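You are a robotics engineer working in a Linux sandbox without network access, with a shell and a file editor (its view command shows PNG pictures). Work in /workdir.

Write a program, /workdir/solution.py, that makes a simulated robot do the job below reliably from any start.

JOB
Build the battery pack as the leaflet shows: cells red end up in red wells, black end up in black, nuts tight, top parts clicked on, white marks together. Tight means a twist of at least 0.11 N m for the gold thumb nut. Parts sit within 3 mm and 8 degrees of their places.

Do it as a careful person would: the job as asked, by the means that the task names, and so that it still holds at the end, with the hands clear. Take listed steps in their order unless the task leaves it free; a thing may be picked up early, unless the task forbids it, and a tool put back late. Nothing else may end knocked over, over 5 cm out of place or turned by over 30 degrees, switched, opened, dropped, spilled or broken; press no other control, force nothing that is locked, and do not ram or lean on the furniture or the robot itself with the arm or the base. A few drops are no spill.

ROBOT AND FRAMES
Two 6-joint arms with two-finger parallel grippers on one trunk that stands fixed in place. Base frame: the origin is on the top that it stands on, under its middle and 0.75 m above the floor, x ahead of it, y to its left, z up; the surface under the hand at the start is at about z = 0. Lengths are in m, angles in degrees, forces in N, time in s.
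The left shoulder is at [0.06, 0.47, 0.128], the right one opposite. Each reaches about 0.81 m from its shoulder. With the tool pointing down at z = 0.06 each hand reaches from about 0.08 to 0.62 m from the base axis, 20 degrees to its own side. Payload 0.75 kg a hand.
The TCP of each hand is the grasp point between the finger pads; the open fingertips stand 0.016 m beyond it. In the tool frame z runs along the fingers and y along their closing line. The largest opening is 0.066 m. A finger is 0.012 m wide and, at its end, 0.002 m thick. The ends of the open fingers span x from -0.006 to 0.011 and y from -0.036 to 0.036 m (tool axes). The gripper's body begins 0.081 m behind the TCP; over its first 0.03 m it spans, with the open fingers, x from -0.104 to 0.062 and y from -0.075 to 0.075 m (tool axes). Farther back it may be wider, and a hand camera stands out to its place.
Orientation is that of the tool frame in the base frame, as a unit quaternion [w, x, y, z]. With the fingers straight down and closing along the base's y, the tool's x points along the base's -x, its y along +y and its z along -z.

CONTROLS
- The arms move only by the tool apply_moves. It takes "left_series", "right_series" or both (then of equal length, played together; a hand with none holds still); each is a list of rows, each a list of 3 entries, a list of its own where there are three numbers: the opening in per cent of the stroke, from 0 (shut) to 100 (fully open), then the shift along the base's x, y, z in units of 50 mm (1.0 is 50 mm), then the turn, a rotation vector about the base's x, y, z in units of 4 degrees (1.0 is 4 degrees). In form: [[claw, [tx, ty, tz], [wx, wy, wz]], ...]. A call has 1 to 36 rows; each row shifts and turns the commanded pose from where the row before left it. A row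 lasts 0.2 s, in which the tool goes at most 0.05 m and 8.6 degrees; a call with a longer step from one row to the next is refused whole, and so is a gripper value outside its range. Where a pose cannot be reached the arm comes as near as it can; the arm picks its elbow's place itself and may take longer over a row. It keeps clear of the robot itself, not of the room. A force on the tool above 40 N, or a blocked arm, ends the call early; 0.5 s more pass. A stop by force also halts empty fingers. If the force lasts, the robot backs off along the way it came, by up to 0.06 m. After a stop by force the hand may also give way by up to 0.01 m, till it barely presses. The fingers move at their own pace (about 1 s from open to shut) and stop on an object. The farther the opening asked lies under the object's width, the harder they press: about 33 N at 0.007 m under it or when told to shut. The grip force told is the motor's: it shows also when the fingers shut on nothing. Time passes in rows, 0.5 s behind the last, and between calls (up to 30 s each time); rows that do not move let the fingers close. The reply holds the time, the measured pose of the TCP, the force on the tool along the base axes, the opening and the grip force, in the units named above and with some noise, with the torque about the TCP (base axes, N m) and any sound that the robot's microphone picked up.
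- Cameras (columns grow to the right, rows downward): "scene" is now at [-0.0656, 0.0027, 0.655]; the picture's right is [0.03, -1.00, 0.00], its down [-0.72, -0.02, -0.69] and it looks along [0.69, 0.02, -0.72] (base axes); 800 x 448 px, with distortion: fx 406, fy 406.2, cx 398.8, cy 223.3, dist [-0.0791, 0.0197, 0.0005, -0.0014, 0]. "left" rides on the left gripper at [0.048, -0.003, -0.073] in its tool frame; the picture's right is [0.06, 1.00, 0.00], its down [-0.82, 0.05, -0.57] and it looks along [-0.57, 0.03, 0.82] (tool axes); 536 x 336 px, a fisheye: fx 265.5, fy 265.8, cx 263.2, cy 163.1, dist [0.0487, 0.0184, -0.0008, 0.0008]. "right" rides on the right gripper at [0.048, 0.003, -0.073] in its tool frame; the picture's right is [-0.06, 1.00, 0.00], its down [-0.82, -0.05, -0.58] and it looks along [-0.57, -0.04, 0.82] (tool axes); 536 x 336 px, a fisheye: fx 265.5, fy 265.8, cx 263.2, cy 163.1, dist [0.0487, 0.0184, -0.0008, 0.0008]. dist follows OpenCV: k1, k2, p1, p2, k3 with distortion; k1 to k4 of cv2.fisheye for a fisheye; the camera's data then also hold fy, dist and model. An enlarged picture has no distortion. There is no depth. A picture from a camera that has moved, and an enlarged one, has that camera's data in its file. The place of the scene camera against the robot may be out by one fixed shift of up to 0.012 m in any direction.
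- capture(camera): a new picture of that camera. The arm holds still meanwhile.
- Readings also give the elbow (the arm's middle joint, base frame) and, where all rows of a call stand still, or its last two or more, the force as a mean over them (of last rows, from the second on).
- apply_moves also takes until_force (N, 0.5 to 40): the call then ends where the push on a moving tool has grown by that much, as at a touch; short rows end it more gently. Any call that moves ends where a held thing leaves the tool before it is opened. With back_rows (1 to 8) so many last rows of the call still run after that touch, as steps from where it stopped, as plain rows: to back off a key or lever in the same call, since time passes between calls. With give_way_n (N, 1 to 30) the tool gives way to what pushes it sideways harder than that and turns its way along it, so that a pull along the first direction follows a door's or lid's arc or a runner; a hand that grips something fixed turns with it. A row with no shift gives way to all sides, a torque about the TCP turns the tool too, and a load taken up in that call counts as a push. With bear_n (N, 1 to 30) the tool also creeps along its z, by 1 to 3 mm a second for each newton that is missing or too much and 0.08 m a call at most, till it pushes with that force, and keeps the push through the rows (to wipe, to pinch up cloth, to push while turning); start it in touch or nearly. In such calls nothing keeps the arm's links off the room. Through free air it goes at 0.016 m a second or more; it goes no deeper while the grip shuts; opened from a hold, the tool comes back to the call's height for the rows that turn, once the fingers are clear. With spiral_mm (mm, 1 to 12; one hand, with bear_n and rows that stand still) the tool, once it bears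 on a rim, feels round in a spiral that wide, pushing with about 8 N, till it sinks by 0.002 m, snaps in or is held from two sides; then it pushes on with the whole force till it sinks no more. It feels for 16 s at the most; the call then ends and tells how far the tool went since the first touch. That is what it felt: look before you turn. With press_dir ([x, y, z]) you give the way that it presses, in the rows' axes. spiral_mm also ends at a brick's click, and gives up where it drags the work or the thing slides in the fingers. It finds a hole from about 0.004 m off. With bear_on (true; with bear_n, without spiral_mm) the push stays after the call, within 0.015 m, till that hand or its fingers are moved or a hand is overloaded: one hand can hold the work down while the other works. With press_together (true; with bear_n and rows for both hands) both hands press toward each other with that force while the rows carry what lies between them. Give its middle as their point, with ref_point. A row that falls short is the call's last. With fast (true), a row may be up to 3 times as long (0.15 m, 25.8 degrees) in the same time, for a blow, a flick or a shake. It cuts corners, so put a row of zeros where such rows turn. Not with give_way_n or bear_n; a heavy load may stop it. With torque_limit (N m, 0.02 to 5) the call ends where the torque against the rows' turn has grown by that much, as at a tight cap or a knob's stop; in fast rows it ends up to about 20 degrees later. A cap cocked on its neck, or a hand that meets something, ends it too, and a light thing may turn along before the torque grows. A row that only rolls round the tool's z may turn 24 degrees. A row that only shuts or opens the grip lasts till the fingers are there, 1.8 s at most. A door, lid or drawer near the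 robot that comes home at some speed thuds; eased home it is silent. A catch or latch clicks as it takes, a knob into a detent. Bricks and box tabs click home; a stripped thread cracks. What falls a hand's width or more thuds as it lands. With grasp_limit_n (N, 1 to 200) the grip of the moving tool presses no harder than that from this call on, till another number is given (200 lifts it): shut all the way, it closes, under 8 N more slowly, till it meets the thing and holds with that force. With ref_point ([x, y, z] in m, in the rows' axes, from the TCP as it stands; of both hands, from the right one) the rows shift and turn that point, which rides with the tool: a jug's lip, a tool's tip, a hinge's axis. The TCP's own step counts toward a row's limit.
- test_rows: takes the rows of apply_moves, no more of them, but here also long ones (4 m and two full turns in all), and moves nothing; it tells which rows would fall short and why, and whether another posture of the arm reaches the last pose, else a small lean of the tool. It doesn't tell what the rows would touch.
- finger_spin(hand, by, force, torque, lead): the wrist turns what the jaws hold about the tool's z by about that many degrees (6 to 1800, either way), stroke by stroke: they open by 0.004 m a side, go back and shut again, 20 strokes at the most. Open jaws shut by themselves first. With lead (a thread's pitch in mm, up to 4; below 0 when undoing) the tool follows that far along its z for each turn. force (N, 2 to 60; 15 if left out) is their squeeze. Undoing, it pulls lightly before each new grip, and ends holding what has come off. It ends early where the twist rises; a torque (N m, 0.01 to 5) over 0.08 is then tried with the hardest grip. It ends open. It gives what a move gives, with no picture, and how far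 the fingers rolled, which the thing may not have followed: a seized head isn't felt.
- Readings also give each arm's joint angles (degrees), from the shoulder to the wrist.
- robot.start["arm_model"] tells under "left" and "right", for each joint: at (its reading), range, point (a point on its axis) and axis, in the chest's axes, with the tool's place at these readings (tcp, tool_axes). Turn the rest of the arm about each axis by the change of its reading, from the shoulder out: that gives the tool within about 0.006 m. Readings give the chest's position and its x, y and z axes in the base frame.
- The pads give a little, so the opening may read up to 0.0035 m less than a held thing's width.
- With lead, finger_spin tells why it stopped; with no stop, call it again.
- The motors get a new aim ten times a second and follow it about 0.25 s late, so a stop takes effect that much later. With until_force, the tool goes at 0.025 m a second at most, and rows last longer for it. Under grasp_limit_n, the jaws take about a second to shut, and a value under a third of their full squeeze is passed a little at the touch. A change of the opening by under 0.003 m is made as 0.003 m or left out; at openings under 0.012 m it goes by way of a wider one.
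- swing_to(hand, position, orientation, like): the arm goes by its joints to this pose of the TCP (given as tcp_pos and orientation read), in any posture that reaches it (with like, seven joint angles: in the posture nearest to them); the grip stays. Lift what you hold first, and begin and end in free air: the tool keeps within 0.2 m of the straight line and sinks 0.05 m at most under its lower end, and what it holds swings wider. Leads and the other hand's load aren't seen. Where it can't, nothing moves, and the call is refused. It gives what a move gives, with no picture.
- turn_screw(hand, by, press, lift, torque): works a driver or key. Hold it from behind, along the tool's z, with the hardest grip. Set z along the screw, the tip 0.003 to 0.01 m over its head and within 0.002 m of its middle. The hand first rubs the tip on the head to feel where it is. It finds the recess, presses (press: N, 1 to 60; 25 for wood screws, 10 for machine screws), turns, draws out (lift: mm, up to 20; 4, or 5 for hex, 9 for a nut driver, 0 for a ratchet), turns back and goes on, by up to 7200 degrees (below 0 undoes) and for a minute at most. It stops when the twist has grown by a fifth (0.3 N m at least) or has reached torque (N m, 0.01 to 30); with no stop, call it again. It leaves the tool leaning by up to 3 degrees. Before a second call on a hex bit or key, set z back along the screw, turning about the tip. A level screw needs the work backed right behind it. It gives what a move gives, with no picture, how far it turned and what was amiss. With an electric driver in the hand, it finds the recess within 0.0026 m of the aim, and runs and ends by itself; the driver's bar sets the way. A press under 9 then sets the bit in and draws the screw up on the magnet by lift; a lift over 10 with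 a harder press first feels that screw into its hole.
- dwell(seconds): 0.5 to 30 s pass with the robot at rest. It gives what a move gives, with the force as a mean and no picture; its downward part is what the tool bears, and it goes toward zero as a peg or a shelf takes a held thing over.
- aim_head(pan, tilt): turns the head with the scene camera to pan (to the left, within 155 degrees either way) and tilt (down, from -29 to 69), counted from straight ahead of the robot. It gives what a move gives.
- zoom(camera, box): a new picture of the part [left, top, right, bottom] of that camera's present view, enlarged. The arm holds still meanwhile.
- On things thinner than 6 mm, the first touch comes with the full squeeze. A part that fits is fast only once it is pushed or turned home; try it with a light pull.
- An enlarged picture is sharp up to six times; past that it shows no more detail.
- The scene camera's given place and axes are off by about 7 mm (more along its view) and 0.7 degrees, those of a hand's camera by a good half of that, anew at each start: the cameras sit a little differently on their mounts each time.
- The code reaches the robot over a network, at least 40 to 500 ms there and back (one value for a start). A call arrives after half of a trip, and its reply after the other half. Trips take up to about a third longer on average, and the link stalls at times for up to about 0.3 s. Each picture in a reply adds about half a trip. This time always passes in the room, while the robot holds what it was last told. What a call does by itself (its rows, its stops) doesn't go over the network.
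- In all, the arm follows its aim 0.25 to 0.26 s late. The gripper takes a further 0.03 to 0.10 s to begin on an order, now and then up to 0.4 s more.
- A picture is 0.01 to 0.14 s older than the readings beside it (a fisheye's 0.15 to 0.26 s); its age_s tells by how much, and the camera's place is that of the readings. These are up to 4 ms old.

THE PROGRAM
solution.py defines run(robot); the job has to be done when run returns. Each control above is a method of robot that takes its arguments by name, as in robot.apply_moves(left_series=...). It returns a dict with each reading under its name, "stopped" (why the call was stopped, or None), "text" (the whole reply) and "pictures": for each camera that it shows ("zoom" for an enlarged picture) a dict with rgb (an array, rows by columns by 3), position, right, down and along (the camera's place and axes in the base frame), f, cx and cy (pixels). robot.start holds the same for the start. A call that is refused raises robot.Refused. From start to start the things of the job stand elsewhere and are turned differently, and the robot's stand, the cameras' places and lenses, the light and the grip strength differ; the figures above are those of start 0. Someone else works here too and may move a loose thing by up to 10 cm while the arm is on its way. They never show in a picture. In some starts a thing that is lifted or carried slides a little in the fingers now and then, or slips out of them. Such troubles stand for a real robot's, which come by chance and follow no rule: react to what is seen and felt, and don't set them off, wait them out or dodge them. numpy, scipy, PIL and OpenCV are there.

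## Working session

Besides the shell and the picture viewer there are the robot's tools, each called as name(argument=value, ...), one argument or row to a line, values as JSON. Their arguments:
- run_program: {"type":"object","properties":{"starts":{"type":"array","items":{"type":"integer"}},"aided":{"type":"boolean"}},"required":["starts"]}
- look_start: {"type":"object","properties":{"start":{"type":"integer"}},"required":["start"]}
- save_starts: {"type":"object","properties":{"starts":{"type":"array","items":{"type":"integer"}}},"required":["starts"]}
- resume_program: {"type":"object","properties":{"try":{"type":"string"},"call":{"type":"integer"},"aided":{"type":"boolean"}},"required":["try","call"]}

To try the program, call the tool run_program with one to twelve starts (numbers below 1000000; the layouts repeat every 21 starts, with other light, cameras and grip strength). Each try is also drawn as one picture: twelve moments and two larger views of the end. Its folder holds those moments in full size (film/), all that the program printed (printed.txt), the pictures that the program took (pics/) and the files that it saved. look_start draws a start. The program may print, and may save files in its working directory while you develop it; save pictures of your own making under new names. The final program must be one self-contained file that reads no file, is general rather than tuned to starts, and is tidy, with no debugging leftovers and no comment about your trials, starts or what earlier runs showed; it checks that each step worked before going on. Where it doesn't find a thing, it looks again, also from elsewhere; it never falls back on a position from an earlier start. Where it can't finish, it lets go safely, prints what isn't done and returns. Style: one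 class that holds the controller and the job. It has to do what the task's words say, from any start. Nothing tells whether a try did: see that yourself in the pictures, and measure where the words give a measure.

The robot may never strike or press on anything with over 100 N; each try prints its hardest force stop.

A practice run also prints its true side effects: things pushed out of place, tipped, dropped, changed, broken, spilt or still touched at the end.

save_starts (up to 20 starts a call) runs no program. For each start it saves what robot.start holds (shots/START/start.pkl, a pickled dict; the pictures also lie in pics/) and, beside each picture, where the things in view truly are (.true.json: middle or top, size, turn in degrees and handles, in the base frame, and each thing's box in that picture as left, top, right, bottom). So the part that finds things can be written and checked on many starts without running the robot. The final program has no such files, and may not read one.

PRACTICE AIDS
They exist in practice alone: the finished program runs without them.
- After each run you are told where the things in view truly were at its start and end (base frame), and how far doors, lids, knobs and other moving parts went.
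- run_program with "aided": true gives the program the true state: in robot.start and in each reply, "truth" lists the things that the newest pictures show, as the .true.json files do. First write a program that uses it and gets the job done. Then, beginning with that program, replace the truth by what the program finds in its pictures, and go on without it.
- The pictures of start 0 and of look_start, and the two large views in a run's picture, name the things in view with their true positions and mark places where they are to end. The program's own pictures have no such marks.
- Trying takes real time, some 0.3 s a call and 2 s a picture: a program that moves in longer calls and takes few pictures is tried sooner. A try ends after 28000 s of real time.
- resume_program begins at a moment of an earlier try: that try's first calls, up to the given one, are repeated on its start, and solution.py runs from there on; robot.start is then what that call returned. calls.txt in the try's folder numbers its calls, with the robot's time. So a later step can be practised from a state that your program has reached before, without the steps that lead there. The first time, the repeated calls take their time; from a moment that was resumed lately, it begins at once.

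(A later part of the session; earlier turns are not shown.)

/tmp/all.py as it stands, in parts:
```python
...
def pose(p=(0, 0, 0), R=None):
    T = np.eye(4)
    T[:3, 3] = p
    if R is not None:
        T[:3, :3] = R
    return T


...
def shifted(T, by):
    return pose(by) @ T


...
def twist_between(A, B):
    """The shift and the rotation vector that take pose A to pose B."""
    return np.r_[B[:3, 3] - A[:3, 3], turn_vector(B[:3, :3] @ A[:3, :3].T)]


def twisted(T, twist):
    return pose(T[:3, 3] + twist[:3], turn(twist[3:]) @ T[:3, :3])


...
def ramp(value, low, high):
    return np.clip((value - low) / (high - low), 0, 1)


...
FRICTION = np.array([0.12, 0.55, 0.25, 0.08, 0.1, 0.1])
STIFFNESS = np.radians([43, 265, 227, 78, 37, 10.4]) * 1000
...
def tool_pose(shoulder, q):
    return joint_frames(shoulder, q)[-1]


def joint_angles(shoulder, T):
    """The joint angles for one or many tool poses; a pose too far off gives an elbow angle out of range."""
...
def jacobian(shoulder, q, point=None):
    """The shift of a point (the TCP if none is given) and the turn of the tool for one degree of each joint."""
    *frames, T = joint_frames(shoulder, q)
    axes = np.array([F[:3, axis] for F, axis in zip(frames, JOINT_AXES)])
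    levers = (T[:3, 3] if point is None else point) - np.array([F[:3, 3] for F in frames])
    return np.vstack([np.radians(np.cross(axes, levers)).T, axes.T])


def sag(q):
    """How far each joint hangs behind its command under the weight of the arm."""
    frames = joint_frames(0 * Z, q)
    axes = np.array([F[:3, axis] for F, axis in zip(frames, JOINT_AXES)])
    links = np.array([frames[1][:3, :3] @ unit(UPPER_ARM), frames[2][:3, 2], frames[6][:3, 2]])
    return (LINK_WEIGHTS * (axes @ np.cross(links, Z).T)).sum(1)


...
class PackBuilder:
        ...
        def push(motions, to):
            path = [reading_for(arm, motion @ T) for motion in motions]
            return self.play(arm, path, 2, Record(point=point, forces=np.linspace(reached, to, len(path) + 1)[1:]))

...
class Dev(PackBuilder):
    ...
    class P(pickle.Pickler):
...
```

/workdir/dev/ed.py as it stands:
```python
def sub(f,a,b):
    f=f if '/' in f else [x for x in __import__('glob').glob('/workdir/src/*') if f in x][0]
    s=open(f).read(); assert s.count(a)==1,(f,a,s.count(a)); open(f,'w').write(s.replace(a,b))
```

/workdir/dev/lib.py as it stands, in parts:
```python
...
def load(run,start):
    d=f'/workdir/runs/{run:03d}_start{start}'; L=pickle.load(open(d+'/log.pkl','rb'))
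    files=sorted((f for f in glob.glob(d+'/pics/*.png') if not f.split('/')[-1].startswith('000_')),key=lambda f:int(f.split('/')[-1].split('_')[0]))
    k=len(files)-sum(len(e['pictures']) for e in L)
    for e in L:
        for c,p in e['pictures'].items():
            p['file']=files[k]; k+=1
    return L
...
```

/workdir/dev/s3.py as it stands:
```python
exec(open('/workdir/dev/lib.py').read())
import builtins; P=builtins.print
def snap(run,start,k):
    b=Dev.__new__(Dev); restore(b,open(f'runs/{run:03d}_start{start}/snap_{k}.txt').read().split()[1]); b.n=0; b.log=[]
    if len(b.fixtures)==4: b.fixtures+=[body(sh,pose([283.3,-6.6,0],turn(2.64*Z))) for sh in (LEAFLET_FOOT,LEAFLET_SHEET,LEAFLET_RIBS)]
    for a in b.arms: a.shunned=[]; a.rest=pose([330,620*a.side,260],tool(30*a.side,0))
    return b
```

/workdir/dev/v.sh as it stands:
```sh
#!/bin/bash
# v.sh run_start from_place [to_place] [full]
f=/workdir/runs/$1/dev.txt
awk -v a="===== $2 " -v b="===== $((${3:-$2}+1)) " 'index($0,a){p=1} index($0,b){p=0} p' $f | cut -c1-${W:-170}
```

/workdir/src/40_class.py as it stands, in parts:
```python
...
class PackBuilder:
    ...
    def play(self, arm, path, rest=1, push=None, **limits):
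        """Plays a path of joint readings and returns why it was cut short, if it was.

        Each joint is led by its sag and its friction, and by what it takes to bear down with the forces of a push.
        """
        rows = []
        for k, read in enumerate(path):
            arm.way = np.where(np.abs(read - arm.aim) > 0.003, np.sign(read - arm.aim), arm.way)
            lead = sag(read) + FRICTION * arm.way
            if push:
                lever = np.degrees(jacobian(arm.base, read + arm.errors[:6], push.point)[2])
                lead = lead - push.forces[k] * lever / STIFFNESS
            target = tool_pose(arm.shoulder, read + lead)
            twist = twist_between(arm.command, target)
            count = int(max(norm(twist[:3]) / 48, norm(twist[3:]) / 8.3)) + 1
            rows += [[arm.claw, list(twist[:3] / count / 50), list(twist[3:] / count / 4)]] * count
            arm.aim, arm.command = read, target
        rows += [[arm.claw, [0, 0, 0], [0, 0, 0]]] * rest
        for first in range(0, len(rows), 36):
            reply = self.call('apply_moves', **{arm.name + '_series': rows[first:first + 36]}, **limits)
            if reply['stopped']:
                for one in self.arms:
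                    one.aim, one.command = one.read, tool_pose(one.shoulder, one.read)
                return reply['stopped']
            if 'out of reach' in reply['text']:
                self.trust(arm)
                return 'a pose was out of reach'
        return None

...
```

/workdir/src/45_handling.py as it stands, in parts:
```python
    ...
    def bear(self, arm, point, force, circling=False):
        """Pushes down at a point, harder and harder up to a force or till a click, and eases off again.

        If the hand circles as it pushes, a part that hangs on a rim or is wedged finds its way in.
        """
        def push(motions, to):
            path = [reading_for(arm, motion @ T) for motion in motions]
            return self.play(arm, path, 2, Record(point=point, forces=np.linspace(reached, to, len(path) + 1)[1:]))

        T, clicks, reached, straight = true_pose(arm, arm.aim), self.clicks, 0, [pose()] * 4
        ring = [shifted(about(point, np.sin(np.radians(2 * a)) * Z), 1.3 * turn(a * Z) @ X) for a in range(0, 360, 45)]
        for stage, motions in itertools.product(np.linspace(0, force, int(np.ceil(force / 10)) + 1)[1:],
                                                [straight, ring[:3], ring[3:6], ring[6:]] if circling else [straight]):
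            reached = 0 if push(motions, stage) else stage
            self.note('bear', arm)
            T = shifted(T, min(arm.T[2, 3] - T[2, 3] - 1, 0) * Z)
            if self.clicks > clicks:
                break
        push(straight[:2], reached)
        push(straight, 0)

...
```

```bash
cd /workdir && export OMP_NUM_THREADS=1 OPENBLAS_NUM_THREADS=1 && cat > dev/m2.py <<'P'
exec(open('/workdir/dev/s3.py').read())
for start in (36,40,49):
    L=pickle.load(open(f'runs/029_start{start}/log.pkl','rb')); k=0
    for i,e in enumerate(L):
        if e.get('stopped') and 'torque' not in e['stopped']:
            k+=1
            if k>4: break
            n='left' if 'left_series' in e['args'] else 'right'; sh=np.array([60,470*(1 if n=='left' else -1),128])
            P(start,i+1,e['stopped'][:200]); 
            if k==1: P(e['text'][:900])
            for j in (i-1,i,i+1,i+2,i+3):
                f=L[j]
                if n+'_wrist_force' not in f: continue
                read=f['post'][n]['read']; cmd=L[j+1]['pre'][n]['command']
                dq=joint_angles(sh,cmd)-read-sag(read); J=jacobian(sh,read); Jm=np.vstack([np.degrees(J[:3]),J[3:]])
                w=np.linalg.solve(Jm.T,dq*STIFFNESS)
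                P('   ',j+1,'read F',f[n+'_wrist_force'],'model F',-w[:3],'tcp',np.array(f[n+'_tcp_pos'])*1000,'cmd',cmd[:3,3])
P
python3 dev/m2.py | cut -c1-260
```

```text
36 1278 stopped in row 3 (right hand): the force on the tool passed its limit at 40 N (the readings are from after the stop); the commanded pose is now the measured one
t: 1818.3
left_tcp_pos: [0.3276, 0.6248, 0.2657]
left_orientation: [0.004, -0.266, 0.964, -0.004]
left_wrist_force: [-0.8, 0.0, -0.5]
left_mean force: [0.37, -0.08, -0.2]
left_moment: [0.01, 0.0, 0.02]
left_opening: 0.0
left_gripper_force: 25.5
left_joint angles: [-30.4, -9.4, 0.0, 93.4, 0.6, 95.8, 0.5]
left_elbow: [0.0679, 0.475, 0.4342]
right_tcp_pos: [0.4487, -0.0037, 0.1306]
right_orientation: [0.193, -0.66, 0.692, 0.221]
right_wrist_force: [-6.5, -6.8, 0.4]
right_mean force: [10.36, 11.9, 34.63]
right_moment: [0.03, -0.09, -0.06]
right_opening: 0.0238
right_gripper_force: 33.1
right_joint angles: [42.0, 38.0, 0.0, 58.1, 28.8, 63.7, -53.6]
right_elbow: [0.2318, -0.315, 0.328]
right joints allow a turn about the tool's z of: [220.0, -120.0]
chest position: [0.0001, 0.0001, 0.1279]
chest axes: [[1.0, 0.0, 0.0001], [0.0, 1.0, 0.0], [-0.0001, 0.0, 1.0]]
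head pan, tilt: [0.0, 52.1]
heard:
    1277 read F [-7.0, -3.8, 26.4] model F [ 6.15  4.74 35.54] tcp [448.6  -3.6 130.5] cmd [437.47 -17.91  79.77]
    1278 read F [-6.5, -6.8, 0.4] model F [23.88 19.29  4.84] tcp [448.7  -3.7 130.6] cmd [449.4   -0.67 151.09]
    1279 read F [2.2, 1.8, -5.5] model F [16.42 14.35  6.5 ] tcp [449.1  -3.3 134.9] cmd [449.4   -0.67 151.09]
    1280 read F [5.8, 4.8, -3.7] model F [-128.59 -115.39  -69.68] tcp [449.7  -2.9 135.8] cmd [448.47  -1.1  189.02]
    1281 read F [1.7, 1.9, -8.1] model F [ 2.88  2.32 -3.51] tcp [449.7  -0.6 174.2] cmd [448.95   0.81 199.03]
40 78 stopped in row 8 (left hand): the held thing left the tool; the commanded pose is now the measured one
t: 109.7
left_tcp_pos: [0.4034, 0.0949, 0.1092]
left_orientation: [0.153, 0.584, 0.784, -0.145]
left_wrist_force: [1.3, -1.3, 0.7]
left_moment: [0.14, 0.16, -0.06]
left_opening: 0.0
left_gripper_force: 25.8
left_joint angles: [41.8, 19.9, 0.0, 89.3, 18.6, 52.8, -40.5]
left_elbow: [0.178, 0.3651, 0.3902]
right_tcp_pos: [0.3032, -0.6217, 0.2538]
right_orientation: [-0.03, 0.235, 0.97, -0.047]
right_wrist_force: [3.0, -1.6, 2.4]
right_moment: [0.11, 0.31, -0.04]
right_opening: 0.0299
right_gripper_force: 0.1
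right_joint angles: [-27.7, -12.4, 0.0, 98.8, -6.1, 95.6, -1.0]
right_elbow: [0.0538, -0.4671, 0.4339]
left joints allow a turn about the tool's z of: [130.0, -210.0]
chest position: [-0.0001, -0.0, 0.128]
chest axes: [[1.0, 0.0, 0.0], [0.0, 1.0, 0.0], [0.0, 0.0, 1.0]]
head pan, tilt: [-0.1, 52.0]
stopped in row 8 (left hand): the held thing left the tool; the commanded pose is now the 
    77 read F [-2.4, 2.3, 2.3] model F [-29.64  27.75 -59.65] tcp [404.8  94.   73.4] cmd [407.09  90.92 133.41]
    78 read F [1.3, -1.3, 0.7] model F [ 2.43 -1.78 -4.87] tcp [403.4  94.9 109.2] cmd [405.88  91.15 127.91]
    79 read F [2.4, -1.1, -7.7] model F [ 2.46 -1.8  -4.83] tcp [405.3  93.2 114.4] cmd [407.64  89.57 133.28]
    80 read F [5.9, -4.7, -4.7] model F [-44.3   39.76 -55.13] tcp [405.5  93.1 116.5] cmd [406.2   90.34 168.45]
    81 read F [1.8, 0.7, -6.7] model F [ 445.89 -540.41  -71.05] tcp [405.4  92.6 150.3] cmd [308.82 617.76 268.63]
40 1495 stopped in row 4 (left hand): the force on the tool passed its limit at 40 N (the readings are from after the stop); the commanded pose is now the measured one
    1494 read F [7.9, -7.9, 25.1] model F [-22.23  17.23  25.42] tcp [492.6  26.3 128.7] cmd [483.26  40.21  79.38]
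    1495 read F [-4.6, 4.5, 0.2] model F [ 33.22 -22.2   35.64] tcp [492.7  26.7 129.4] cmd [480.03  36.9   87.56]
    1496 read F [9.3, -9.5, 17.1] model F [-149.44  114.     -9.22] tcp [489.5  26.6 129.7] cmd [485.01  37.74  79.66]
    1497 read F [-8.8, 2.2, 17.1] model F [ 38.8  -28.71  39.6 ] tcp [491.5  26.9 128.8] cmd [481.59  37.73  87.81]
    1498 read F [18.9, -16.5, 19.5] model F [ 32.28 -23.59   9.86] tcp [491.3  27.1 128.9] cmd [494.43  22.98 149.99]
40 1531 stopped in row 5 (left hand): the force on the tool passed its limit at 40 N (the readings are from after the stop); the commanded pose is now the measured one
    1530 read F [-9.2, 5.1, 16.1] model F [ 41.46 -30.24  40.49] tcp [489.5  27.4 131.8] cmd [478.77  38.93  89.41]
    1531 read F [-4.8, 3.0, -1.1] model F [-33.04  25.97  23.52] tcp [489.1  27.9 132.3] cmd [480.45  41.36  81.04]
    1532 read F [17.7, -17.5, 25.9] model F [ 23.94 -16.17  34.92] tcp [488.8  27.7 131.8] cmd [477.21  38.08  89.19]
    1533 read F [10.6, -9.0, 20.9] model F [-149.85  115.57  -10.01] tcp [485.9  28.5 131.9] cmd [482.19  38.89  81.31]
    1534 read F [-12.1, 5.9, 18.6] model F [ 38.85 -28.53  41.55] tcp [487.   28.3 131.7] cmd [478.76  38.91  89.42]
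40 1563 stopped in row 4 (left hand): the force on the tool passed its limit at 40 N (the readings are from after the stop); the commanded pose is now the measured one
    1562 read F [12.5, -12.0, 23.1] model F [-29.27  23.07  22.89] tcp [484.8  29.5 128.7] cmd [476.56  43.31  80.91]
    1563 read F [-4.2, 2.8, 0.4] model F [ 17.79 -10.41  30.62] tcp [485.   29.9 129.3] cmd [473.3   40.06  88.99]
    1564 read F [10.9, -11.0, 17.3] model F [-133.49  102.35   -5.23] tcp [482.7  29.5 129.4] cmd [478.28  40.82  81.18]
    1565 read F [-7.6, 1.8, 17.3] model F [ 36.86 -27.15  38.29] tcp [484.5  29.8 128.8] cmd [474.84  40.88  89.22]
    1566 read F [17.3, -17.5, 19.7] model F [ 17.98 -13.1    5.33] tcp [484.   29.9 129.1] cmd [487.2   26.19 149.78]
49 1360 stopped in row 5 (left hand): the force on the tool passed its limit at 40 N (the readings are from after the stop); the commanded pose is now the measured one
t: 2131.3
left_tcp_pos: [0.5307, 0.0161, 0.1141]
left_orientation: [-0.241, -0.654, 0.667, -0.261]
left_wrist_force: [-13.3, 7.9, -2.5]
left_moment: [-0.18, -0.23, 0.2]
left_opening: 0.0237
left_gripper_force: 32.8
left_joint angles: [34.5, 49.6, 0.0, 43.1, 36.5, 64.7, 114.0]
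left_elbow: [0.2802, 0.3191, 0.2772]
right_tcp_pos: [0.3458, -0.6016, 0.2671]
right_orientation: [-0.013, 0.251, 0.966, 0.053]
right_wrist_force: [0.1, 0.3, 0.4]
right_moment: [0.01, 0.02, 0.01]
right_opening: 0.0358
right_gripper_force: 0.0
right_joint angles: [-28.3, -6.4, 0.0, 90.1, 5.6, 99.2, 1.6]
right_elbow: [0.0831, -0.482, 0.433]
left joints allow a turn about the tool's z of: [290.0, -60.0]
chest position: [0.0, 0.0001, 0.128]
chest axes: [[1.0, 0.0, 0.0], [0.0, 1.0, 0.0], [0.0, 0.0, 1.0]]
head pan, tilt: [0.0, 52.1]
stops so far: 1, the hardest at 40 N
stopped in row 5 (left hand): the force on the tool pa
    1359 read F [-15.0, 7.9, 18.8] model F [ 193.53 -128.45   70.26] tcp [531.5  16.2 113.5] cmd [519.16  28.08  66.86]
    1360 read F [-13.3, 7.9, -2.5] model F [ 46.29 -30.7   43.29] tcp [530.7  16.1 114.1] cmd [520.51  30.94  58.05]
    1361 read F [21.3, -17.9, 22.9] model F [17.68 -7.87 29.62] tcp [528.3  18.  113.4] cmd [517.37  27.14  66.8 ]
    1362 read F [18.6, -14.5, 21.9] model F [-263.21  181.22  -22.01] tcp [525.6  18.5 113.8] cmd [522.51  28.62  58.1 ]
    1363 read F [-17.5, 9.5, 21.0] model F [ 75.45 -48.55  46.42] tcp [526.8  18.6 113.3] cmd [519.19  28.07  66.9 ]
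49 1397 stopped in row 5 (left hand): the force on the tool passed its limit at 40 N (the readings are from after the stop); the commanded pose is now the measured one
    1396 read F [-14.8, 8.2, 19.6] model F [112.88 -74.86  51.25] tcp [529.   17.  113.4] cmd [516.22  28.83  67.48]
    1397 read F [-12.8, 8.6, -3.0] model F [ 1.66 -0.2  32.01] tcp [528.3  16.9 113.9] cmd [517.6   31.66  58.72]
    1398 read F [10.1, -10.5, 23.2] model F [ 44.95 -27.72  36.98] tcp [525.8  18.6 113.4] cmd [514.44  27.9   67.43]
    1399 read F [17.5, -13.9, 19.4] model F [-203.27  139.62   -9.36] tcp [524.7  18.6 113.9] cmd [519.59  29.34  58.76]
    1400 read F [-13.1, 4.8, 19.0] model F [ 80.89 -53.18  46.98] tcp [526.2  18.9 113.5] cmd [516.25  28.83  67.52]
49 1434 stopped in row 6 (left hand): the force on the tool passed its limit at 40 N (the readings are from after the stop); the commanded pose is now the measured one
    1433 read F [-12.0, 6.4, 17.6] model F [ 90.09 -58.92  46.05] tcp [525.1  19.1 113.6] cmd [513.14  30.47  68.26]
    1434 read F [-16.4, 10.1, -5.0] model F [-24.68  17.92  26.76] tcp [523.9  19.3 113.7] cmd [514.56  33.27  59.56]
    1435 read F [16.0, -13.7, 23.2] model F [ 53.09 -33.84  38.44] tcp [523.8  19.6 113.7] cmd [511.36  29.54  68.2 ]
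    1436 read F [20.1, -15.4, 19.8] model F [-216.94  149.38  -12.65] tcp [521.3  20.5 114.1] cmd [516.53  30.94  59.59]
    1437 read F [-13.7, 8.3, 19.5] model F [ 86.22 -56.23  47.59] tcp [523.1  20.8 113.5] cmd [513.18  30.48  68.3 ]
49 1464 stopped in row 4 (left hand): the force on the tool passed its limit at 40 N (the readings are from after the stop); the commanded pose is now the measured one
    1463 read F [0.7, -2.7, 30.6] model F [104.04 -68.9   49.8 ] tcp [523.2  20.  113.6] cmd [509.98  30.71  68.28]
    1464 read F [-15.0, 9.3, -2.9] model F [-121.13   83.68    7.63] tcp [522.5  19.9 115.3] cmd [515.16  32.08  59.7 ]
    1465 read F [-9.4, 1.6, 18.6] model F [103.02 -67.56  49.78] tcp [523.1  20.3 113.9] cmd [511.8   31.63  68.37]
    1466 read F [22.0, -16.7, 20.1] model F [-63.19  45.7   -9.1 ] tcp [520.8  20.8 114.2] cmd [526.05  16.07 127.19]
    1467 read F [-4.7, 3.9, -1.2] model F [-8.78  6.51  6.45] tcp [525.5  17.6 122.8] cmd [526.05  16.07 127.19]
```

```bash
cd /workdir && export OMP_NUM_THREADS=1 OPENBLAS_NUM_THREADS=1 && cat > dev/m3.py <<'P'
exec(open('/workdir/dev/s3.py').read())
def rd(e,n):
    return pose(1000*np.array(e[n+'_tcp_pos']),Rotation.from_quat(np.roll(e[n+'_orientation'],-1)).as_matrix())
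def recon(e,n,sh):
    q=joint_angles(sh,rd(e,n)); J=np.degrees(jacobian(sh,q)[:3]); A=jacobian(sh,q)[3:]
    tau=J.T@np.array(e[n+'_wrist_force'])+1000*A.T@np.array(e[n+'_moment'])
    return tool_pose(sh,q+sag(q)-tau/STIFFNESS)
for start in (37,40,49):
    L=pickle.load(open(f'runs/029_start{start}/log.pkl','rb')); S=pickle.load(open(f'runs/029_start{start}/start.pkl','rb'))
    for n,sd in (('left',1),('right',-1)):
        sh=np.array([60,470*sd,128]); C=recon(S,n,sh); errs=[]; after=[]; since=None; st=''
        for i,e in enumerate(L):
            if e['control']!='apply_moves': continue
            for r in e['args'].get(n+'_series',[]): C=twisted(C,np.r_[np.array(r[1])*50,np.array(r[2])*4])
            if e['stopped']:
                C=recon(e,n,sh); since=[]; own=n+'_series' in e['args']
                after.append((i+1,own,e['stopped'].split(': ')[1][:12],twist_between(rd(e,n),C),since)); continue
            if 'out of reach' in e['text']: C=recon(e,n,sh); continue
            d=twist_between(C,recon(e,n,sh)); (errs if since is None else since).append(d)
        errs=np.array(errs); P(start,n,len(errs),'mean',errs.mean(0),'sd',errs.std(0))
        for i,own,why,d,s in after[:9]: P('   ',i,own,why,'recon-meas',d,'later err',np.median(s[:15],0) if s else '')
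P
python3 dev/m3.py | cut -c1-220
```

```text
37 left 483 mean [-5.33  1.91 -0.62  0.51  1.27 -0.05] sd [12.68  7.85  7.95  2.38  2.59  1.9 ]
    766 True the torque g recon-meas [-13.69   4.03   3.77   2.05   2.41  -0.38] later err [11.51 -8.12  5.49  1.81 -2.75  0.9 ]
    1011 False the torque g recon-meas [ 5.3  -0.97 11.21 -1.13 -0.93  0.62] later err [-2.43 -7.83  0.65 -0.96 -0.31 -0.86]
37 right 483 mean [ 1.99 -2.9  -1.51  0.08  0.34 -0.68] sd [10.3   5.6   7.97  1.49  1.85  1.52]
    766 False the torque g recon-meas [ 3.05  4.7  12.44  1.62 -0.83 -0.09] later err [ 3.66 -7.95 -2.69 -1.28  0.27 -0.73]
    1011 True the torque g recon-meas [28.98 -5.92 24.07  3.23 -4.24 -3.95] later err [-14.6    2.6   -7.01  -1.79   0.1    2.72]
40 left 25 mean [-1.89 -3.71  0.35 -0.89  0.08 -0.37] sd [ 9.52  6.48 10.47  2.11  3.04  1.16]
    78 True the held thi recon-meas [ 1.57 -1.46 10.94 -0.87 -0.88 -0.02] later err [12.7  -0.22  5.04 -1.29 -1.74  1.93]
    958 True the torque g recon-meas [  4.98 -11.41  24.    -3.07  -3.31  -0.49] later err [-2.84 -9.55 -0.18 -2.89 -0.52 -1.31]
    1266 False the torque g recon-meas [ 1.9  -4.29 10.37 -0.75 -1.   -0.7 ] later err [ 2.01  4.73  0.69 -0.25  0.3   1.84]
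    1300 False the torque g recon-meas [-0.11 -3.82  8.91 -0.23 -0.8  -0.85] later err [ 5.31  7.58  1.16 -0.44  0.09  2.24]
    1347 False the torque g recon-meas [ 0.46 -4.82 10.09 -0.67 -0.9  -0.7 ] later err [ 2.42  5.41 -0.02  0.67 -0.14  0.7 ]
    1382 False the torque g recon-meas [ 1.04 -3.64  9.64 -0.48 -0.88 -0.68] later err [ 0.22  3.31  0.19  0.49 -0.17  0.78]
    1419 False the torque g recon-meas [ 2.3  -1.85  9.58 -0.37 -0.88 -0.45] later err [ 1.85  5.12  0.06  0.36 -0.14  0.87]
    1495 True the force on recon-meas [ 7.2  -4.14 21.4  -2.49 -2.41  1.27] later err [-44.78  -0.51 -29.98   6.86   7.43  -6.72]
    1531 True the force on recon-meas [14.11  3.17 23.04 -2.41 -2.91  1.68] later err [-39.36  -4.94 -20.48   5.54   6.35  -4.77]
40 right 25 mean [-3.82  4.53 -0.09  1.24  0.62  0.02] sd [8.77 4.76 8.05 1.21 2.59 0.96]
    78 False the held thi recon-meas [-0.97  0.46  3.73 -0.06 -0.19 -0.05] later err [ 2.25 -0.56  0.52 -0.33 -0.6  -0.05]
    958 False the torque g recon-meas [ 3.96  1.61 13.13  1.02 -0.77 -0.45] later err [-2.35  0.95  2.   -0.02 -0.02  1.  ]
    1266 True the torque g recon-meas [11.04 -1.57 22.34  2.31 -2.33 -0.47] later err [-2.01  3.01  2.57  0.44 -1.5  -0.05]
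    1300 True the torque g recon-meas [ 42.4  -12.26  36.58   4.82  -6.68  -5.45] later err [-13.53   7.15  -3.87  -0.86   1.06   2.03]
    1347 True the torque g recon-meas [ 44.84 -18.3   35.34   4.41  -6.35  -5.62] later err [-64.49  24.04 -25.25  -4.99   7.61   9.5 ]
    1382 True the torque g recon-meas [40.51 -8.3  39.81  5.28 -6.82 -5.42] later err [-46.55  12.6  -25.    -4.52   6.14   7.03]
    1419 True the torque g recon-meas [ 40.27 -12.49  33.73   4.42  -5.96  -5.41] later err [-35.55  14.35 -15.77  -2.82   4.34   5.41]
    1495 False the force on recon-meas [-0.19  0.8   4.88 -0.21 -0.44 -0.05] later err [ 0.44 -2.22  0.02 -0.22 -0.29 -0.12]
    1531 False the force on recon-meas [ 0.13 -0.93  4.33 -0.36 -0.55 -0.08] later err [ 0.67 -0.01  0.72 -0.13 -0.23 -0.07]
49 left 619 mean [ 0.72 -4.37  5.89 -1.3  -0.9  -0.27] sd [16.79 17.57 12.19  2.35  3.05  3.45]
    946 True the torque g recon-meas [-30.9  -14.61  -1.07   1.64   3.63  -3.91] later err [31.16  7.19 23.19  1.51 -2.81  4.55]
    1249 False the torque g recon-meas [-2.83 -3.3   9.61 -0.54  0.11 -0.48] later err [ 3.48  0.66  3.6  -0.06 -1.08 -0.29]
    1360 True the force on recon-meas [37.94 17.5  34.97 -3.82 -5.33  5.34] later err [-74.85 -28.05 -32.12   5.88   9.15 -11.37]
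    1397 True the force on recon-meas [32.45 10.88 36.14 -3.98 -5.28  4.67] later err [-63.95 -22.31 -31.03   5.6    8.02 -10.42]
    1434 True the force on recon-meas [45.87 19.58 43.16 -4.86 -6.52  6.67] later err [-54.38 -23.06 -34.01   4.73   6.96  -8.21]
    1464 True the force on recon-meas [41.65 17.34 37.52 -4.39 -5.88  5.96] later err [-64.3  -28.32 -30.95   4.85   7.12  -9.43]
    1494 True the force on recon-meas [30.49 12.67 30.1  -3.16 -4.66  4.03] later err [-54.08 -23.44 -22.38   4.12   6.15  -7.8 ]
    1527 True the force on recon-meas [20.75  4.88 28.6  -3.06 -3.52  3.18] later err [-30.73  -9.77 -16.32   2.57   4.1   -5.65]
    1556 True the force on recon-meas [22.11  7.17 26.74 -2.78 -3.59  3.1 ] later err [-15.97 -11.38 -12.16  -0.42  -0.05  -2.14]
49 right 619 mean [-1.31  1.51 -1.39 -0.02  0.52 -0.05] sd [7.83 5.01 6.24 0.93 1.75 1.25]
    946 False the torque g recon-meas [ 4.84  1.17 13.48  1.17 -0.86 -0.72] later err [-10.29   1.14  -2.09  -0.85   1.67   1.17]
    1249 True the torque g recon-meas [-1.68 -1.77  6.94  0.08  0.32 -0.36] later err [ 4.63 -3.46 11.25  2.59 -1.03 -0.02]
    1360 False the force on recon-meas [ 0.74 -1.35  5.26 -0.51 -0.92 -0.19] later err [ 0.63  1.86  0.42  0.09 -0.06  0.26]
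    1397 False the force on recon-meas [ 0.69 -1.73  5.09 -0.53 -0.9  -0.23] later err [ 0.57  1.8   0.46  0.11 -0.02  0.22]
    1434 False the force on recon-meas [ 0.93 -1.41  5.53 -0.56 -1.01 -0.15] later err [-0.13  1.14 -0.04  0.1   0.01  0.1 ]
    1464 False the force on recon-meas [-0.71 -0.75  5.61 -0.36 -0.62 -0.2 ] later err [ 1.83  0.51 -0.2  -0.07 -0.26  0.25]
    1494 False the force on recon-meas [ 0.19 -2.28  5.62 -0.59 -0.95 -0.23] later err [0.94 2.07 0.14 0.14 0.01 0.3 ]
    1527 False the force on recon-meas [-0.44 -1.78  5.02 -0.44 -0.67 -0.22] later err [ 1.81  0.99  0.6  -0.04 -0.39  0.21]
    1556 False the force on recon-meas [ 0.78  1.91  5.62 -0.25 -0.74  0.34] later err [-0.42 -2.25 -0.15 -0.21 -0.17 -0.41]
```

```bash
cd /workdir && python3 - <<'P'
import sys; sys.path.append('/workdir/dev')
from ed import sub
sub('40_class', '''            lead = sag(read) + FRICTION * arm.way
            if push:
                lever = np.degrees(jacobian(arm.base, read + arm.errors[:6], push.point)[2])
                lead = lead - push.forces[k] * lever / STIFFNESS
''', '''            lead = sag(read) + FRICTION * arm.way
            if push:
                lever = np.degrees(jacobian(arm.base, read + arm.errors[:6], push.point)[2])
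                lead -= push.forces[k] * lever / STIFFNESS + FRICTION * arm.way * ramp(push.forces[k], 18, 26)
''')
sub('40_class', '''        Each joint is led by its sag and its friction, and by what it takes to bear down with the forces of a push.
''', '''        Each joint is led by its sag and its friction, and by what it takes to bear down with the forces of a push.
        A hard push leaves the friction out, which would show as a sideways force and set off the force stop.
''')
sub('40_class', '''                    one.aim, one.command = one.read, tool_pose(one.shoulder, one.read)
''', '''                    gave_way = 10 * (one is arm and 'force' in reply['stopped'])
                    one.aim, one.command = one.read, shifted(tool_pose(one.shoulder, one.read), gave_way * Z)
''')
sub('45_handling', '''        for stage, motions in itertools.product(np.linspace(0, force, int(np.ceil(force / 10)) + 1)[1:],
                                                [straight, ring[:3], ring[3:6], ring[6:]] if circling else [straight]):
            reached = 0 if push(motions, stage) else stage
''', '''        steps = [(motions, stage) for stage in np.linspace(0, force, int(np.ceil(force / 10)) + 1)[1:]
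                 for motions in [straight] + [ring[:3], ring[3:6], ring[6:]] * (circling and stage < 18)]
        for motions, stage in steps:
            reached = 0 if push(motions, stage) else stage
''')
sub('45_handling', "If the hand circles as it pushes, a part", "If the hand circles while the push is still light, a part")
P
grep -n "28)" src/25_parts.py; W=200 dev/v.sh 029_start36 6 | grep -v "tiles" | cut -c1-150 | awk '/looked|Trouble|plan|miss|pushed/ || (/feel/ && ++n%4==0)'
```

```text
29:LEAFLET_RIBS = solid(hull(ANY, [(x, y, z) for x, z in ((90, 2), (-85, 2), (-25, 200)) for y in (-128, 128)]))
100:           [GOLD], SPINS, [UPRIGHT, ON_SIDE], grasps(np.array([0, 0, 8]), 17.6, [0], 0, LEANS, 2), [9.5], 28)
101:FUSE = kind('fuse', solid(box(GREEN, 0, 0, (9.8, 28), 3.8, 14), box(GREEN, 0, 0, (28, 31), 4.9, 14.8),
105:            grasps(np.array([0, 0, 18]), 8, [90], 0, FROM_ABOVE), [10], 28)
111:              grasps(np.array([0, 0, 9.5]), 40, ALONG_X, 0.3, LEANS), [5.3], 28)
350 plan 7.6 [('right', 35, 59, [22, 13, 123, 51, 43, 73]), ('right', 35, 59, [44, 42, 62, 30, 54, 121])]
373     looked [ 1.67  0.95 41.7 ] [ 0.27  0.02 -0.  ] F [3.7, 4.3, 4.5] open 57.8
380     feel [ 0.17  0.15 35.47] [0.91 1.   0.13] F [6.2, 4.5, 11.6] open 57.8
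384     feel [-0.11 -0.14 35.09] [ 0.99  0.97 -0.04] F [-8.5, -8.2, 4.2] open 57.8
387     looked [ 0.62  0.72 35.42] [0.04 0.87 0.03] F [-4.2, -7.3, 6.2] open 57.8
393     looked [ 1.17  2.47 47.26] [ 0.18 -0.48  0.03] F [9.9, 9.6, -2.5] open 57.8
399     feel [ 0.49  1.3  37.67] [ 0.63 -1.9  -0.05] F [6.9, 6.8, -3.5] open 57.8
403     feel [ 1.37  1.8  38.61] [ 1.05 -2.02  0.08] F [11.7, 10.4, -0.2] open 57.8
407     looked [ 1.34  1.49 36.71] [-0.15 -2.16  0.16] F [13.8, 12.0, 0.7] open 57.8
413     looked [ 2.19  1.29 44.67] [-0.24  0.21 -0.03] F [-8.4, -7.9, -0.1] open 57.8
418     feel [ 0.27  0.28 35.76] [0.22 0.46 0.11] F [0.0, 0.2, 3.7] open 57.8
422     feel [-0.09 -0.12 35.35] [0.3  0.74 0.04] F [4.1, 2.7, 5.9] open 57.8
427     looked [ 0.64  0.87 35.67] [0.05 0.44 0.07] F [2.6, 1.4, 7.1] open 57.8
433     looked [ 1.66  1.82 46.27] [ 0.36 -0.28 -0.02] F [1.5, 3.1, -4.7] open 57.8
437     feel [ 0.23  0.17 36.89] [ 0.89 -0.8  -0.26] F [14.9, 13.4, 1.6] open 57.8
441     feel [-0.49 -0.42 36.39] [ 0.99 -1.    0.1 ] F [5.9, 5.5, -3.1] open 57.8
445     feel [ 1.1   1.03 37.16] [ 0.97 -1.8  -0.07] F [8.7, 6.5, 0.6] open 57.8
447     looked [ 2.31  2.05 37.62] [ 0.27 -1.97 -0.26] F [8.7, 6.5, 0.6] open 57.8
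453     looked [ 1.49 -0.11 42.38] [-0.2   0.35 -0.19] F [-15.1, -13.6, -2.4] open 57.8
460     feel [ 0.19  0.24 35.8 ] [-0.11  1.09 -0.  ] F [-2.6, -2.1, 5.0] open 57.8
464     feel [ 0.25  0.19 35.73] [-0.39  1.53 -0.04] F [6.7, 4.4, 7.9] open 57.8
467     looked [ 1.05  1.29 36.39] [-0.01  1.51  0.04] F [-4.8, -6.1, 4.9] open 57.8
473     looked [ 0.29  2.32 45.41] [ 1.14 -0.31  0.19] F [14.0, 13.0, -0.9] open 57.8
479     feel [-0.59 -0.36 34.95] [ 0.6  -1.67  0.07] F [16.9, 15.8, -0.3] open 57.8
483     feel [ 0.8   0.44 36.23] [ 0.96 -1.87 -0.34] F [14.2, 13.6, 1.0] open 57.8
487     looked [ 1.77  1.79 36.96] [ 0.24 -2.79 -0.19] F [6.5, 5.3, -3.1] open 57.8
493     looked [ 1.54  1.38 43.22] [ 0.03  0.55 -0.01] F [-10.7, -9.8, -0.5] open 57.8
498     feel [-0.1  -0.47 35.42] [-0.67  1.47  0.28] F [-15.1, -14.4, -1.6] open 57.8
502     feel [-0.13 -0.24 35.13] [-0.49  1.7   0.1 ] F [-5.0, -5.6, 1.3] open 57.8
507     looked [ 1.35  1.28 36.49] [ 0.16  1.9  -0.13] F [-14.7, -14.0, 0.6] open 57.8
512     looked [ 0.36  1.6  45.38] [ 0.22 -0.24 -0.01] F [16.1, 13.8, -1.0] open 57.8
516     feel [ 0.09 -0.59 35.9 ] [ 0.74 -1.06 -0.5 ] F [15.7, 12.6, 0.7] open 57.8
520     feel [ 1.02  1.06 37.08] [ 1.35 -2.09  0.27] F [13.4, 10.5, 2.3] open 57.8
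524     feel [-0.98 -1.72 33.57] [ 0.56 -1.8   0.21] F [-0.3, -0.8, -4.1] open 57.8
526     looked [-0.19 -0.58 34.07] [-0.46 -1.86  0.01] F [-0.3, -0.8, -4.1] open 57.8
531     looked [ 0.36  0.47 28.55] [0.02 0.05 0.04] F [-16.1, -15.2, 0.3] open 57.8
538     feel [-0.08  0.6  19.68] [-0.42  0.84  0.05] F [-5.5, -4.2, 2.1] open 57.8
541     looked [ 0.03 -0.31 18.12] [-0.42  1.06  0.22] F [-13.7, -11.5, -2.2] open 57.8
545     pushed [ 0.03 -0.44 -0.57] [0.02 0.04 0.07] F [-6.8, -5.4, 2.5] open 57.8
549   miss [0.26 0.05 0.21] holder [3.06 3.72 0.04]
```

```bash
cd /workdir && W=200 dev/v.sh 029_start40 6 | grep -v "tiles" | cut -c1-150 | awk '/looked|Trouble|plan|miss|pushed/ || (/feel/ && ++n%4==0)'; W=200 dev/v.sh 029_start53 6 | cut -c1-170 | awk '/look|Trouble|plan|miss|pushed/ || (/feel/ && ++n%4==0)'
```

```text
390 plan 9.5 [('right', 40, 59, [12, 19, 115, 54, 51, 65]), ('right', 40, 59, [37, 45, 58, 38, 57, 111])]
411     looked [ 1.63  1.39 43.33] [ 0.08 -0.1   0.11] F [4.9, 4.3, 5.1] open 57.6
418     feel [-0.64  0.27 35.65] [ 0.13  0.37 -0.03] F [-3.1, -3.6, 6.9] open 57.6
422     feel [-0.16  0.02 35.24] [-0.03 -0.05  0.16] F [-3.3, -5.0, 7.8] open 57.6
425     looked [ 0.67  1.   35.84] [ 0.03 -0.13  0.17] F [-4.5, -5.6, 5.6] open 57.6
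429     looked [ 0.63  1.   42.59] [-0.48  0.06  0.07] F [-5.0, -2.8, -5.6] open 57.6
435     feel [-0.71  0.3  35.09] [ 0.18 -0.66  0.03] F [18.3, 13.8, 2.4] open 57.6
439     feel [ 0.83  0.33 36.44] [ 0.34 -0.94 -0.17] F [13.8, 10.6, 2.1] open 57.6
443     looked [ 0.67  1.18 35.98] [-0.04 -1.11  0.24] F [17.5, 12.6, 4.1] open 57.6
449     looked [ 1.16  1.38 44.6 ] [0.1  0.13 0.28] F [-9.8, -7.3, 0.2] open 57.6
454     feel [ 0.61  0.41 35.71] [-0.19  0.79  0.09] F [-13.1, -9.8, 0.9] open 57.6
458     feel [ 0.22 -0.23 35.27] [-0.1   1.56 -0.3 ] F [-8.9, -7.3, 2.7] open 57.6
463     looked [ 0.86  1.1  35.65] [-0.04  1.35  0.23] F [-9.0, -8.6, 2.7] open 57.6
468     looked [ 0.33  1.85 44.78] [ 0.4  -0.28  0.22] F [13.1, 11.5, -2.4] open 57.6
472     feel [ 1.43  0.45 36.92] [ 0.82 -1.02 -0.42] F [18.2, 13.0, 0.8] open 57.6
476     feel [-0.48  0.07 36.9 ] [ 1.03 -1.56  0.17] F [17.4, 13.8, -0.6] open 57.6
480     feel [ 0.63  0.51 37.11] [ 0.91 -2.62 -0.03] F [18.5, 13.7, 0.8] open 57.6
482     looked [ 1.49  1.64 37.37] [ 0.52 -2.6  -0.07] F [18.5, 13.7, 0.8] open 57.6
488     looked [ 1.    0.87 44.04] [-0.08  0.08  0.62] F [-10.6, -8.7, -0.8] open 57.6
495     feel [-0.26 -0.15 34.62] [-0.35  1.61  0.06] F [-13.7, -10.5, -0.4] open 57.6
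499     feel [ 0.37  0.35 35.32] [-0.19  1.87 -0.16] F [-11.6, -9.0, 2.8] open 57.6
502     looked [ 1.42  1.29 36.12] [ 0.1   1.95 -0.07] F [-5.7, -5.6, 1.8] open 57.6
508     looked [ 2.15  2.16 45.96] [ 0.46 -0.8  -0.05] F [19.6, 16.4, 0.2] open 57.6
514     feel [-0.09 -0.13 35.1 ] [ 0.17 -1.51  0.11] F [5.7, 4.6, 0.9] open 57.6
518     feel [-0.91 -0.46 34.25] [ 0.39 -1.71 -0.15] F [6.9, 6.1, -1.4] open 57.6
522     looked [ 1.06  1.41 36.24] [ 0.06 -2.34  0.07] F [10.8, 8.2, 2.0] open 57.6
528     looked [ 1.1   0.76 43.46] [-0.45  0.24  0.22] F [-10.4, -8.6, -1.3] open 57.6
534     looked [ 0.22  0.52 33.86] [-0.8   1.33  0.15] F [-16.0, -14.1, -0.8] open 57.6
540     looked [-0.06  0.09 29.08] [-2.49 -0.67 -0.11] F [-3.4, -1.7, 1.1] open 57.6
544     feel [ 0.74 -0.   19.84] [ 0.81 -1.23  0.11] F [5.6, 3.5, 4.3] open 57.6
549     looked [ 0.04  0.53 19.02] [ 1.52 -0.73 -0.14] F [4.3, 2.4, 3.5] open 57.6
555     looked [ 0.3   0.45 32.23] [-0.4  -0.5   0.15] F [13.7, 9.4, -4.0] open 57.6
559     feel [-0.62  0.   19.59] [ 0.98 -1.83 -0.32] F [13.8, 10.4, 0.3] open 57.6
563     feel [-0.11  0.32 19.58] [ 1.2  -2.38 -0.15] F [11.4, 8.0, -1.6] open 57.6
568     looked [ 0.06  0.61 19.08] [ 1.51 -2.64  0.08] F [16.1, 11.7, -0.6] open 57.6
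574     looked [ 0.24  0.44 28.6 ] [-0.21  0.36  0.12] F [-18.7, -14.5, -1.2] open 57.6
578     feel [ 0.19 -0.35 19.65] [-0.41  0.53  0.13] F [-12.9, -10.7, 2.3] open 57.6
581     looked [ 0.15  0.45 17.9 ] [-0.19  0.73  0.1 ] F [-17.4, -14.6, 0.1] open 57.6
585     pushed [ 0.92  1.44 -0.57] [ 0.23  0.35 -0.21] F [-12.3, -10.2, 1.3] open 57.6
589   miss [ 0.19 -0.09  0.17] holder [9.8  9.79 0.93]
387 plan 10.9 [('right', 35, 21, [12, 15, 118, 52, 33, -89]), ('right', 35, 21, [38, 40, 65, 19, 44, -32])]
391   look r [ 0.21  0.13 -0.63  0.16 -0.07  0.29] spacer frame 0.66 [-2.25, 1.08, 2.81, 0.25, -0.24, 0.27] H [ 0.53 28.  ] [-0.52  0.28 -0.03]
394   look r [ 0.02  0.02 -0.34  0.01 -0.02  0.04] spacer frame 0.65 [0.03, -0.01, -0.05, 0.16, -0.03, 0.04] H [ 0.63 28.  ] [-0.3   0.13  0.08]
404   look r [-0.03 -0.21  0.05 -0.01  0.04 -0.09] spacer frame 0.76 [-0.12, -1.83, -1.17, 0.67, -1.48, 1.32] H [  0.68 767.  ] [ 0.6  -0.61 -0.09]
410   look r [ 0.06 -0.01  0.01  0.01  0.04 -0.11] spacer frame 0.52 [-0.54, -1.82, 0.36, -0.16, 0.79, 2.07] H [  0.75 671.  ] [ 0.11  0.07 -0.04]
410     looked [ 2.89  0.59 43.59] [-0.44  1.89 -2.04] F [-13.1, -8.6, -2.1] open 18.7
417     feel [-0.48  0.81 34.76] [-1.44  1.14  0.21] F [-2.8, -3.8, 6.5] open 18.5
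421     feel [ 0.22  0.38 34.3 ] [-1.54  1.29 -0.19] F [-7.2, -6.1, 3.7] open 18.5
424   look r [ 0.07  0.09  0.01  0.02 -0.02  0.06] spacer frame 0.28 [-5.48, -5.59, -3.22, 3.99, 1.87, 2.25] H [  0.72 708.  ] [0.15 0.16 0.09]
424     looked [ 6.63  1.58 40.49] [-4.2   0.04 -4.36] F [-6.8, -7.2, 2.6] open 18.5
430   look r [ 0.05 -0.05  0.15 -0.05  0.05 -0.03] spacer frame 0.23 [-0.26, -0.61, -0.01, -0.02, 0.51, 0.77] H [  0.72 693.  ] [-0.71  0.23  0.68]
430     looked [ 2.75 -0.09 45.02] [-0.42  0.02 -1.45] F [9.3, 6.1, 4.8] open 18.7
436     feel [ 0.86 -0.41 34.  ] [ 0.55 -1.1  -0.38] F [4.7, 0.7, 2.4] open 18.7
439   look r [-0.71  0.14  0.58 -0.03 -0.01 -0.01] spacer frame 0.26 [0.0, 0.34, 0.24, 0.6, -0.58, -0.98] H [  0.29 680.  ] [-1.48  1.08  1.1 ]
439     looked [ 1.7   0.54 34.7 ] [ 0.64 -2.4  -1.03] F [-0.1, -2.1, 2.0] open 18.7
445   look r [ 0.16 -0.34 -0.47 -0.03 -0.03 -0.16] spacer frame 0.23 [0.09, -0.01, 0.38, 0.46, -0.15, -0.57] H [  0.74 677.  ] [-2.6   1.12  2.34]
445     looked [ 4.36  0.48 41.98] [-0.36  0.06 -2.58] F [-17.7, -14.5, -4.2] open 18.7
451     feel [ 0.37  0.27 33.82] [0.37 0.56 1.06] F [6.7, 1.1, 3.9] open 18.7
453   look r [ 0.23  0.46 -0.13 -0.03  0.03 -0.08] spacer frame 0.65 [0.39, -2.35, 2.42, -0.06, -3.23, 4.54] H [  0.73 719.  ] [-2.07  1.58  2.3 ]
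453     looked [ 5.33  0.87 31.54] [ 4.02  2.25 -5.16] F [6.7, 1.1, 3.9] open 18.7
Trouble: the holder has moved.
466   look r [-0.93  0.13 -0.62 -0.04  0.08  0.01] spacer frame 0.69 [-0.22, -0.65, 0.89, -0.33, -0.93, -0.72] H [0. 0.] [0. 0. 0.]
472   look r [-0.55  0.47 -0.3   0.   -0.01 -0.02] spacer frame 0.6 [-0.19, 1.02, -3.9, -0.0, 0.06, -0.15] H [0. 0.] [0. 0. 0.]
476 plan 18.5 [('right', 30, 21, [-18, 19, 113, 37, 27, 116]), ('right', 30, 21, [36, 46, 53, 20, 58, 138])]
479   look r [-0.43  0.03 -0.29  0.01  0.07  0.03] spacer frame 0.6 [0.31, -0.25, -0.31, 0.0, 0.02, -0.01] H [0. 0.] [0. 0. 0.]
483   look r [ 0.19  0.26 -0.04  0.02  0.    0.01] spacer frame 0.6 [-0.03, 0.04, -0.01, 0.01, 0.07, 0.02] H [0. 0.] [0. 0. 0.]
491   look r [-0.06 -0.    0.18 -0.06 -0.04  0.07] spacer frame 0.57 [3.26, 3.28, 1.15, -1.63, -0.35, 2.18] H [  0.74 568.  ] [-0.38 -0.15  0.02]
497   look r [-0.01  0.01  0.1   0.07  0.09 -0.06] spacer frame 0.73 [0.42, 0.21, -0.06, 0.09, 0.66, 0.39] H [  0.77 549.  ] [ 0.1  -0.02  0.  ]
497     looked [-2.15  1.47 39.2 ] [ 0.36  0.89 -0.23] F [-16.5, -11.1, -4.1] open 18.9
504     feel [ 0.52  0.4  35.23] [-0.44  0.33 -0.14] F [-13.4, -10.3, -2.1] open 18.7
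508     feel [-0.44 -0.38 34.77] [-1.    0.41  0.12] F [-20.3, -14.7, -4.3] open 18.7
511   look r [ 0.12  0.04 -0.03  0.03  0.01 -0.04] spacer frame 0.69 [0.79, 0.93, -0.26, -0.28, 0.45, 0.78] H [  0.76 577.  ] [ 0.02 -0.   -0.02]
511     looked [-0.4   0.48 35.28] [-0.45  0.44 -0.47] F [-18.4, -15.7, -2.9] open 18.7
517   look r [ 0.01  0.03 -0.42 -0.03  0.   -0.  ] spacer frame 0.73 [0.05, 0.14, 0.06, -0.03, -0.06, 0.11] H [  0.79 571.  ] [-0.06  0.04 -0.03]
517     looked [-1.53  0.65 44.3 ] [0.11 0.41 0.04] F [-1.4, 0.5, -8.1] open 18.7
523   look r [ 0.17  0.28  0.34  0.01  0.02 -0.  ] spacer frame 0.7 [0.1, 0.15, 0.16, -0.06, -0.04, 0.15] H [  0.71 564.  ] [ 0.24 -0.01  0.05]
523     looked [ 0.05 -0.41 29.24] [ 0.14  0.11 -0.44] F [25.3, 17.2, 1.5] open 18.7
529   look r [-0.03 -0.16  0.12 -0.03 -0.   -0.02] spacer frame 0.69 [0.03, 0.28, 0.02, -0.02, -0.07, 0.22] H [  0.7 596. ] [-0.1  -0.19 -0.11]
529     looked [-0.23  0.63 25.94] [-0.22  0.66 -0.06] F [-19.6, -14.5, -3.6] open 18.7
534     feel [ 1.54  0.42 20.03] [-0.9   0.63  0.14] F [7.0, 2.6, 4.5] open 18.7
537   look r [-0.2   0.02  0.24 -0.02 -0.01  0.02] spacer frame 0.72 [0.08, 0.17, 0.02, -0.05, 0.02, 0.15] H [  0.72 601.  ] [0.32 0.22 0.23]
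537     looked [-0.17  0.03 18.4 ] [-0.99  1.13 -0.48] F [-2.4, -2.7, 2.7] open 18.7
541     pushed [ 0.09 -0.4   0.93] [ 0.35 -0.04 -0.32] F [19.5, 12.8, 3.6] open 18.7
545   look r [-0.19 -0.16 -0.66  0.05  0.08 -0.03] spacer frame 0.67 [-0.6, 0.04, -0.95, -0.36, 0.24, -0.56] H [  0.72 550.  ] [-0.49 -0.34 -0.37]
545   miss [ 0.01 -0.02  0.55] holder [-15.26   4.79  11.41]
```

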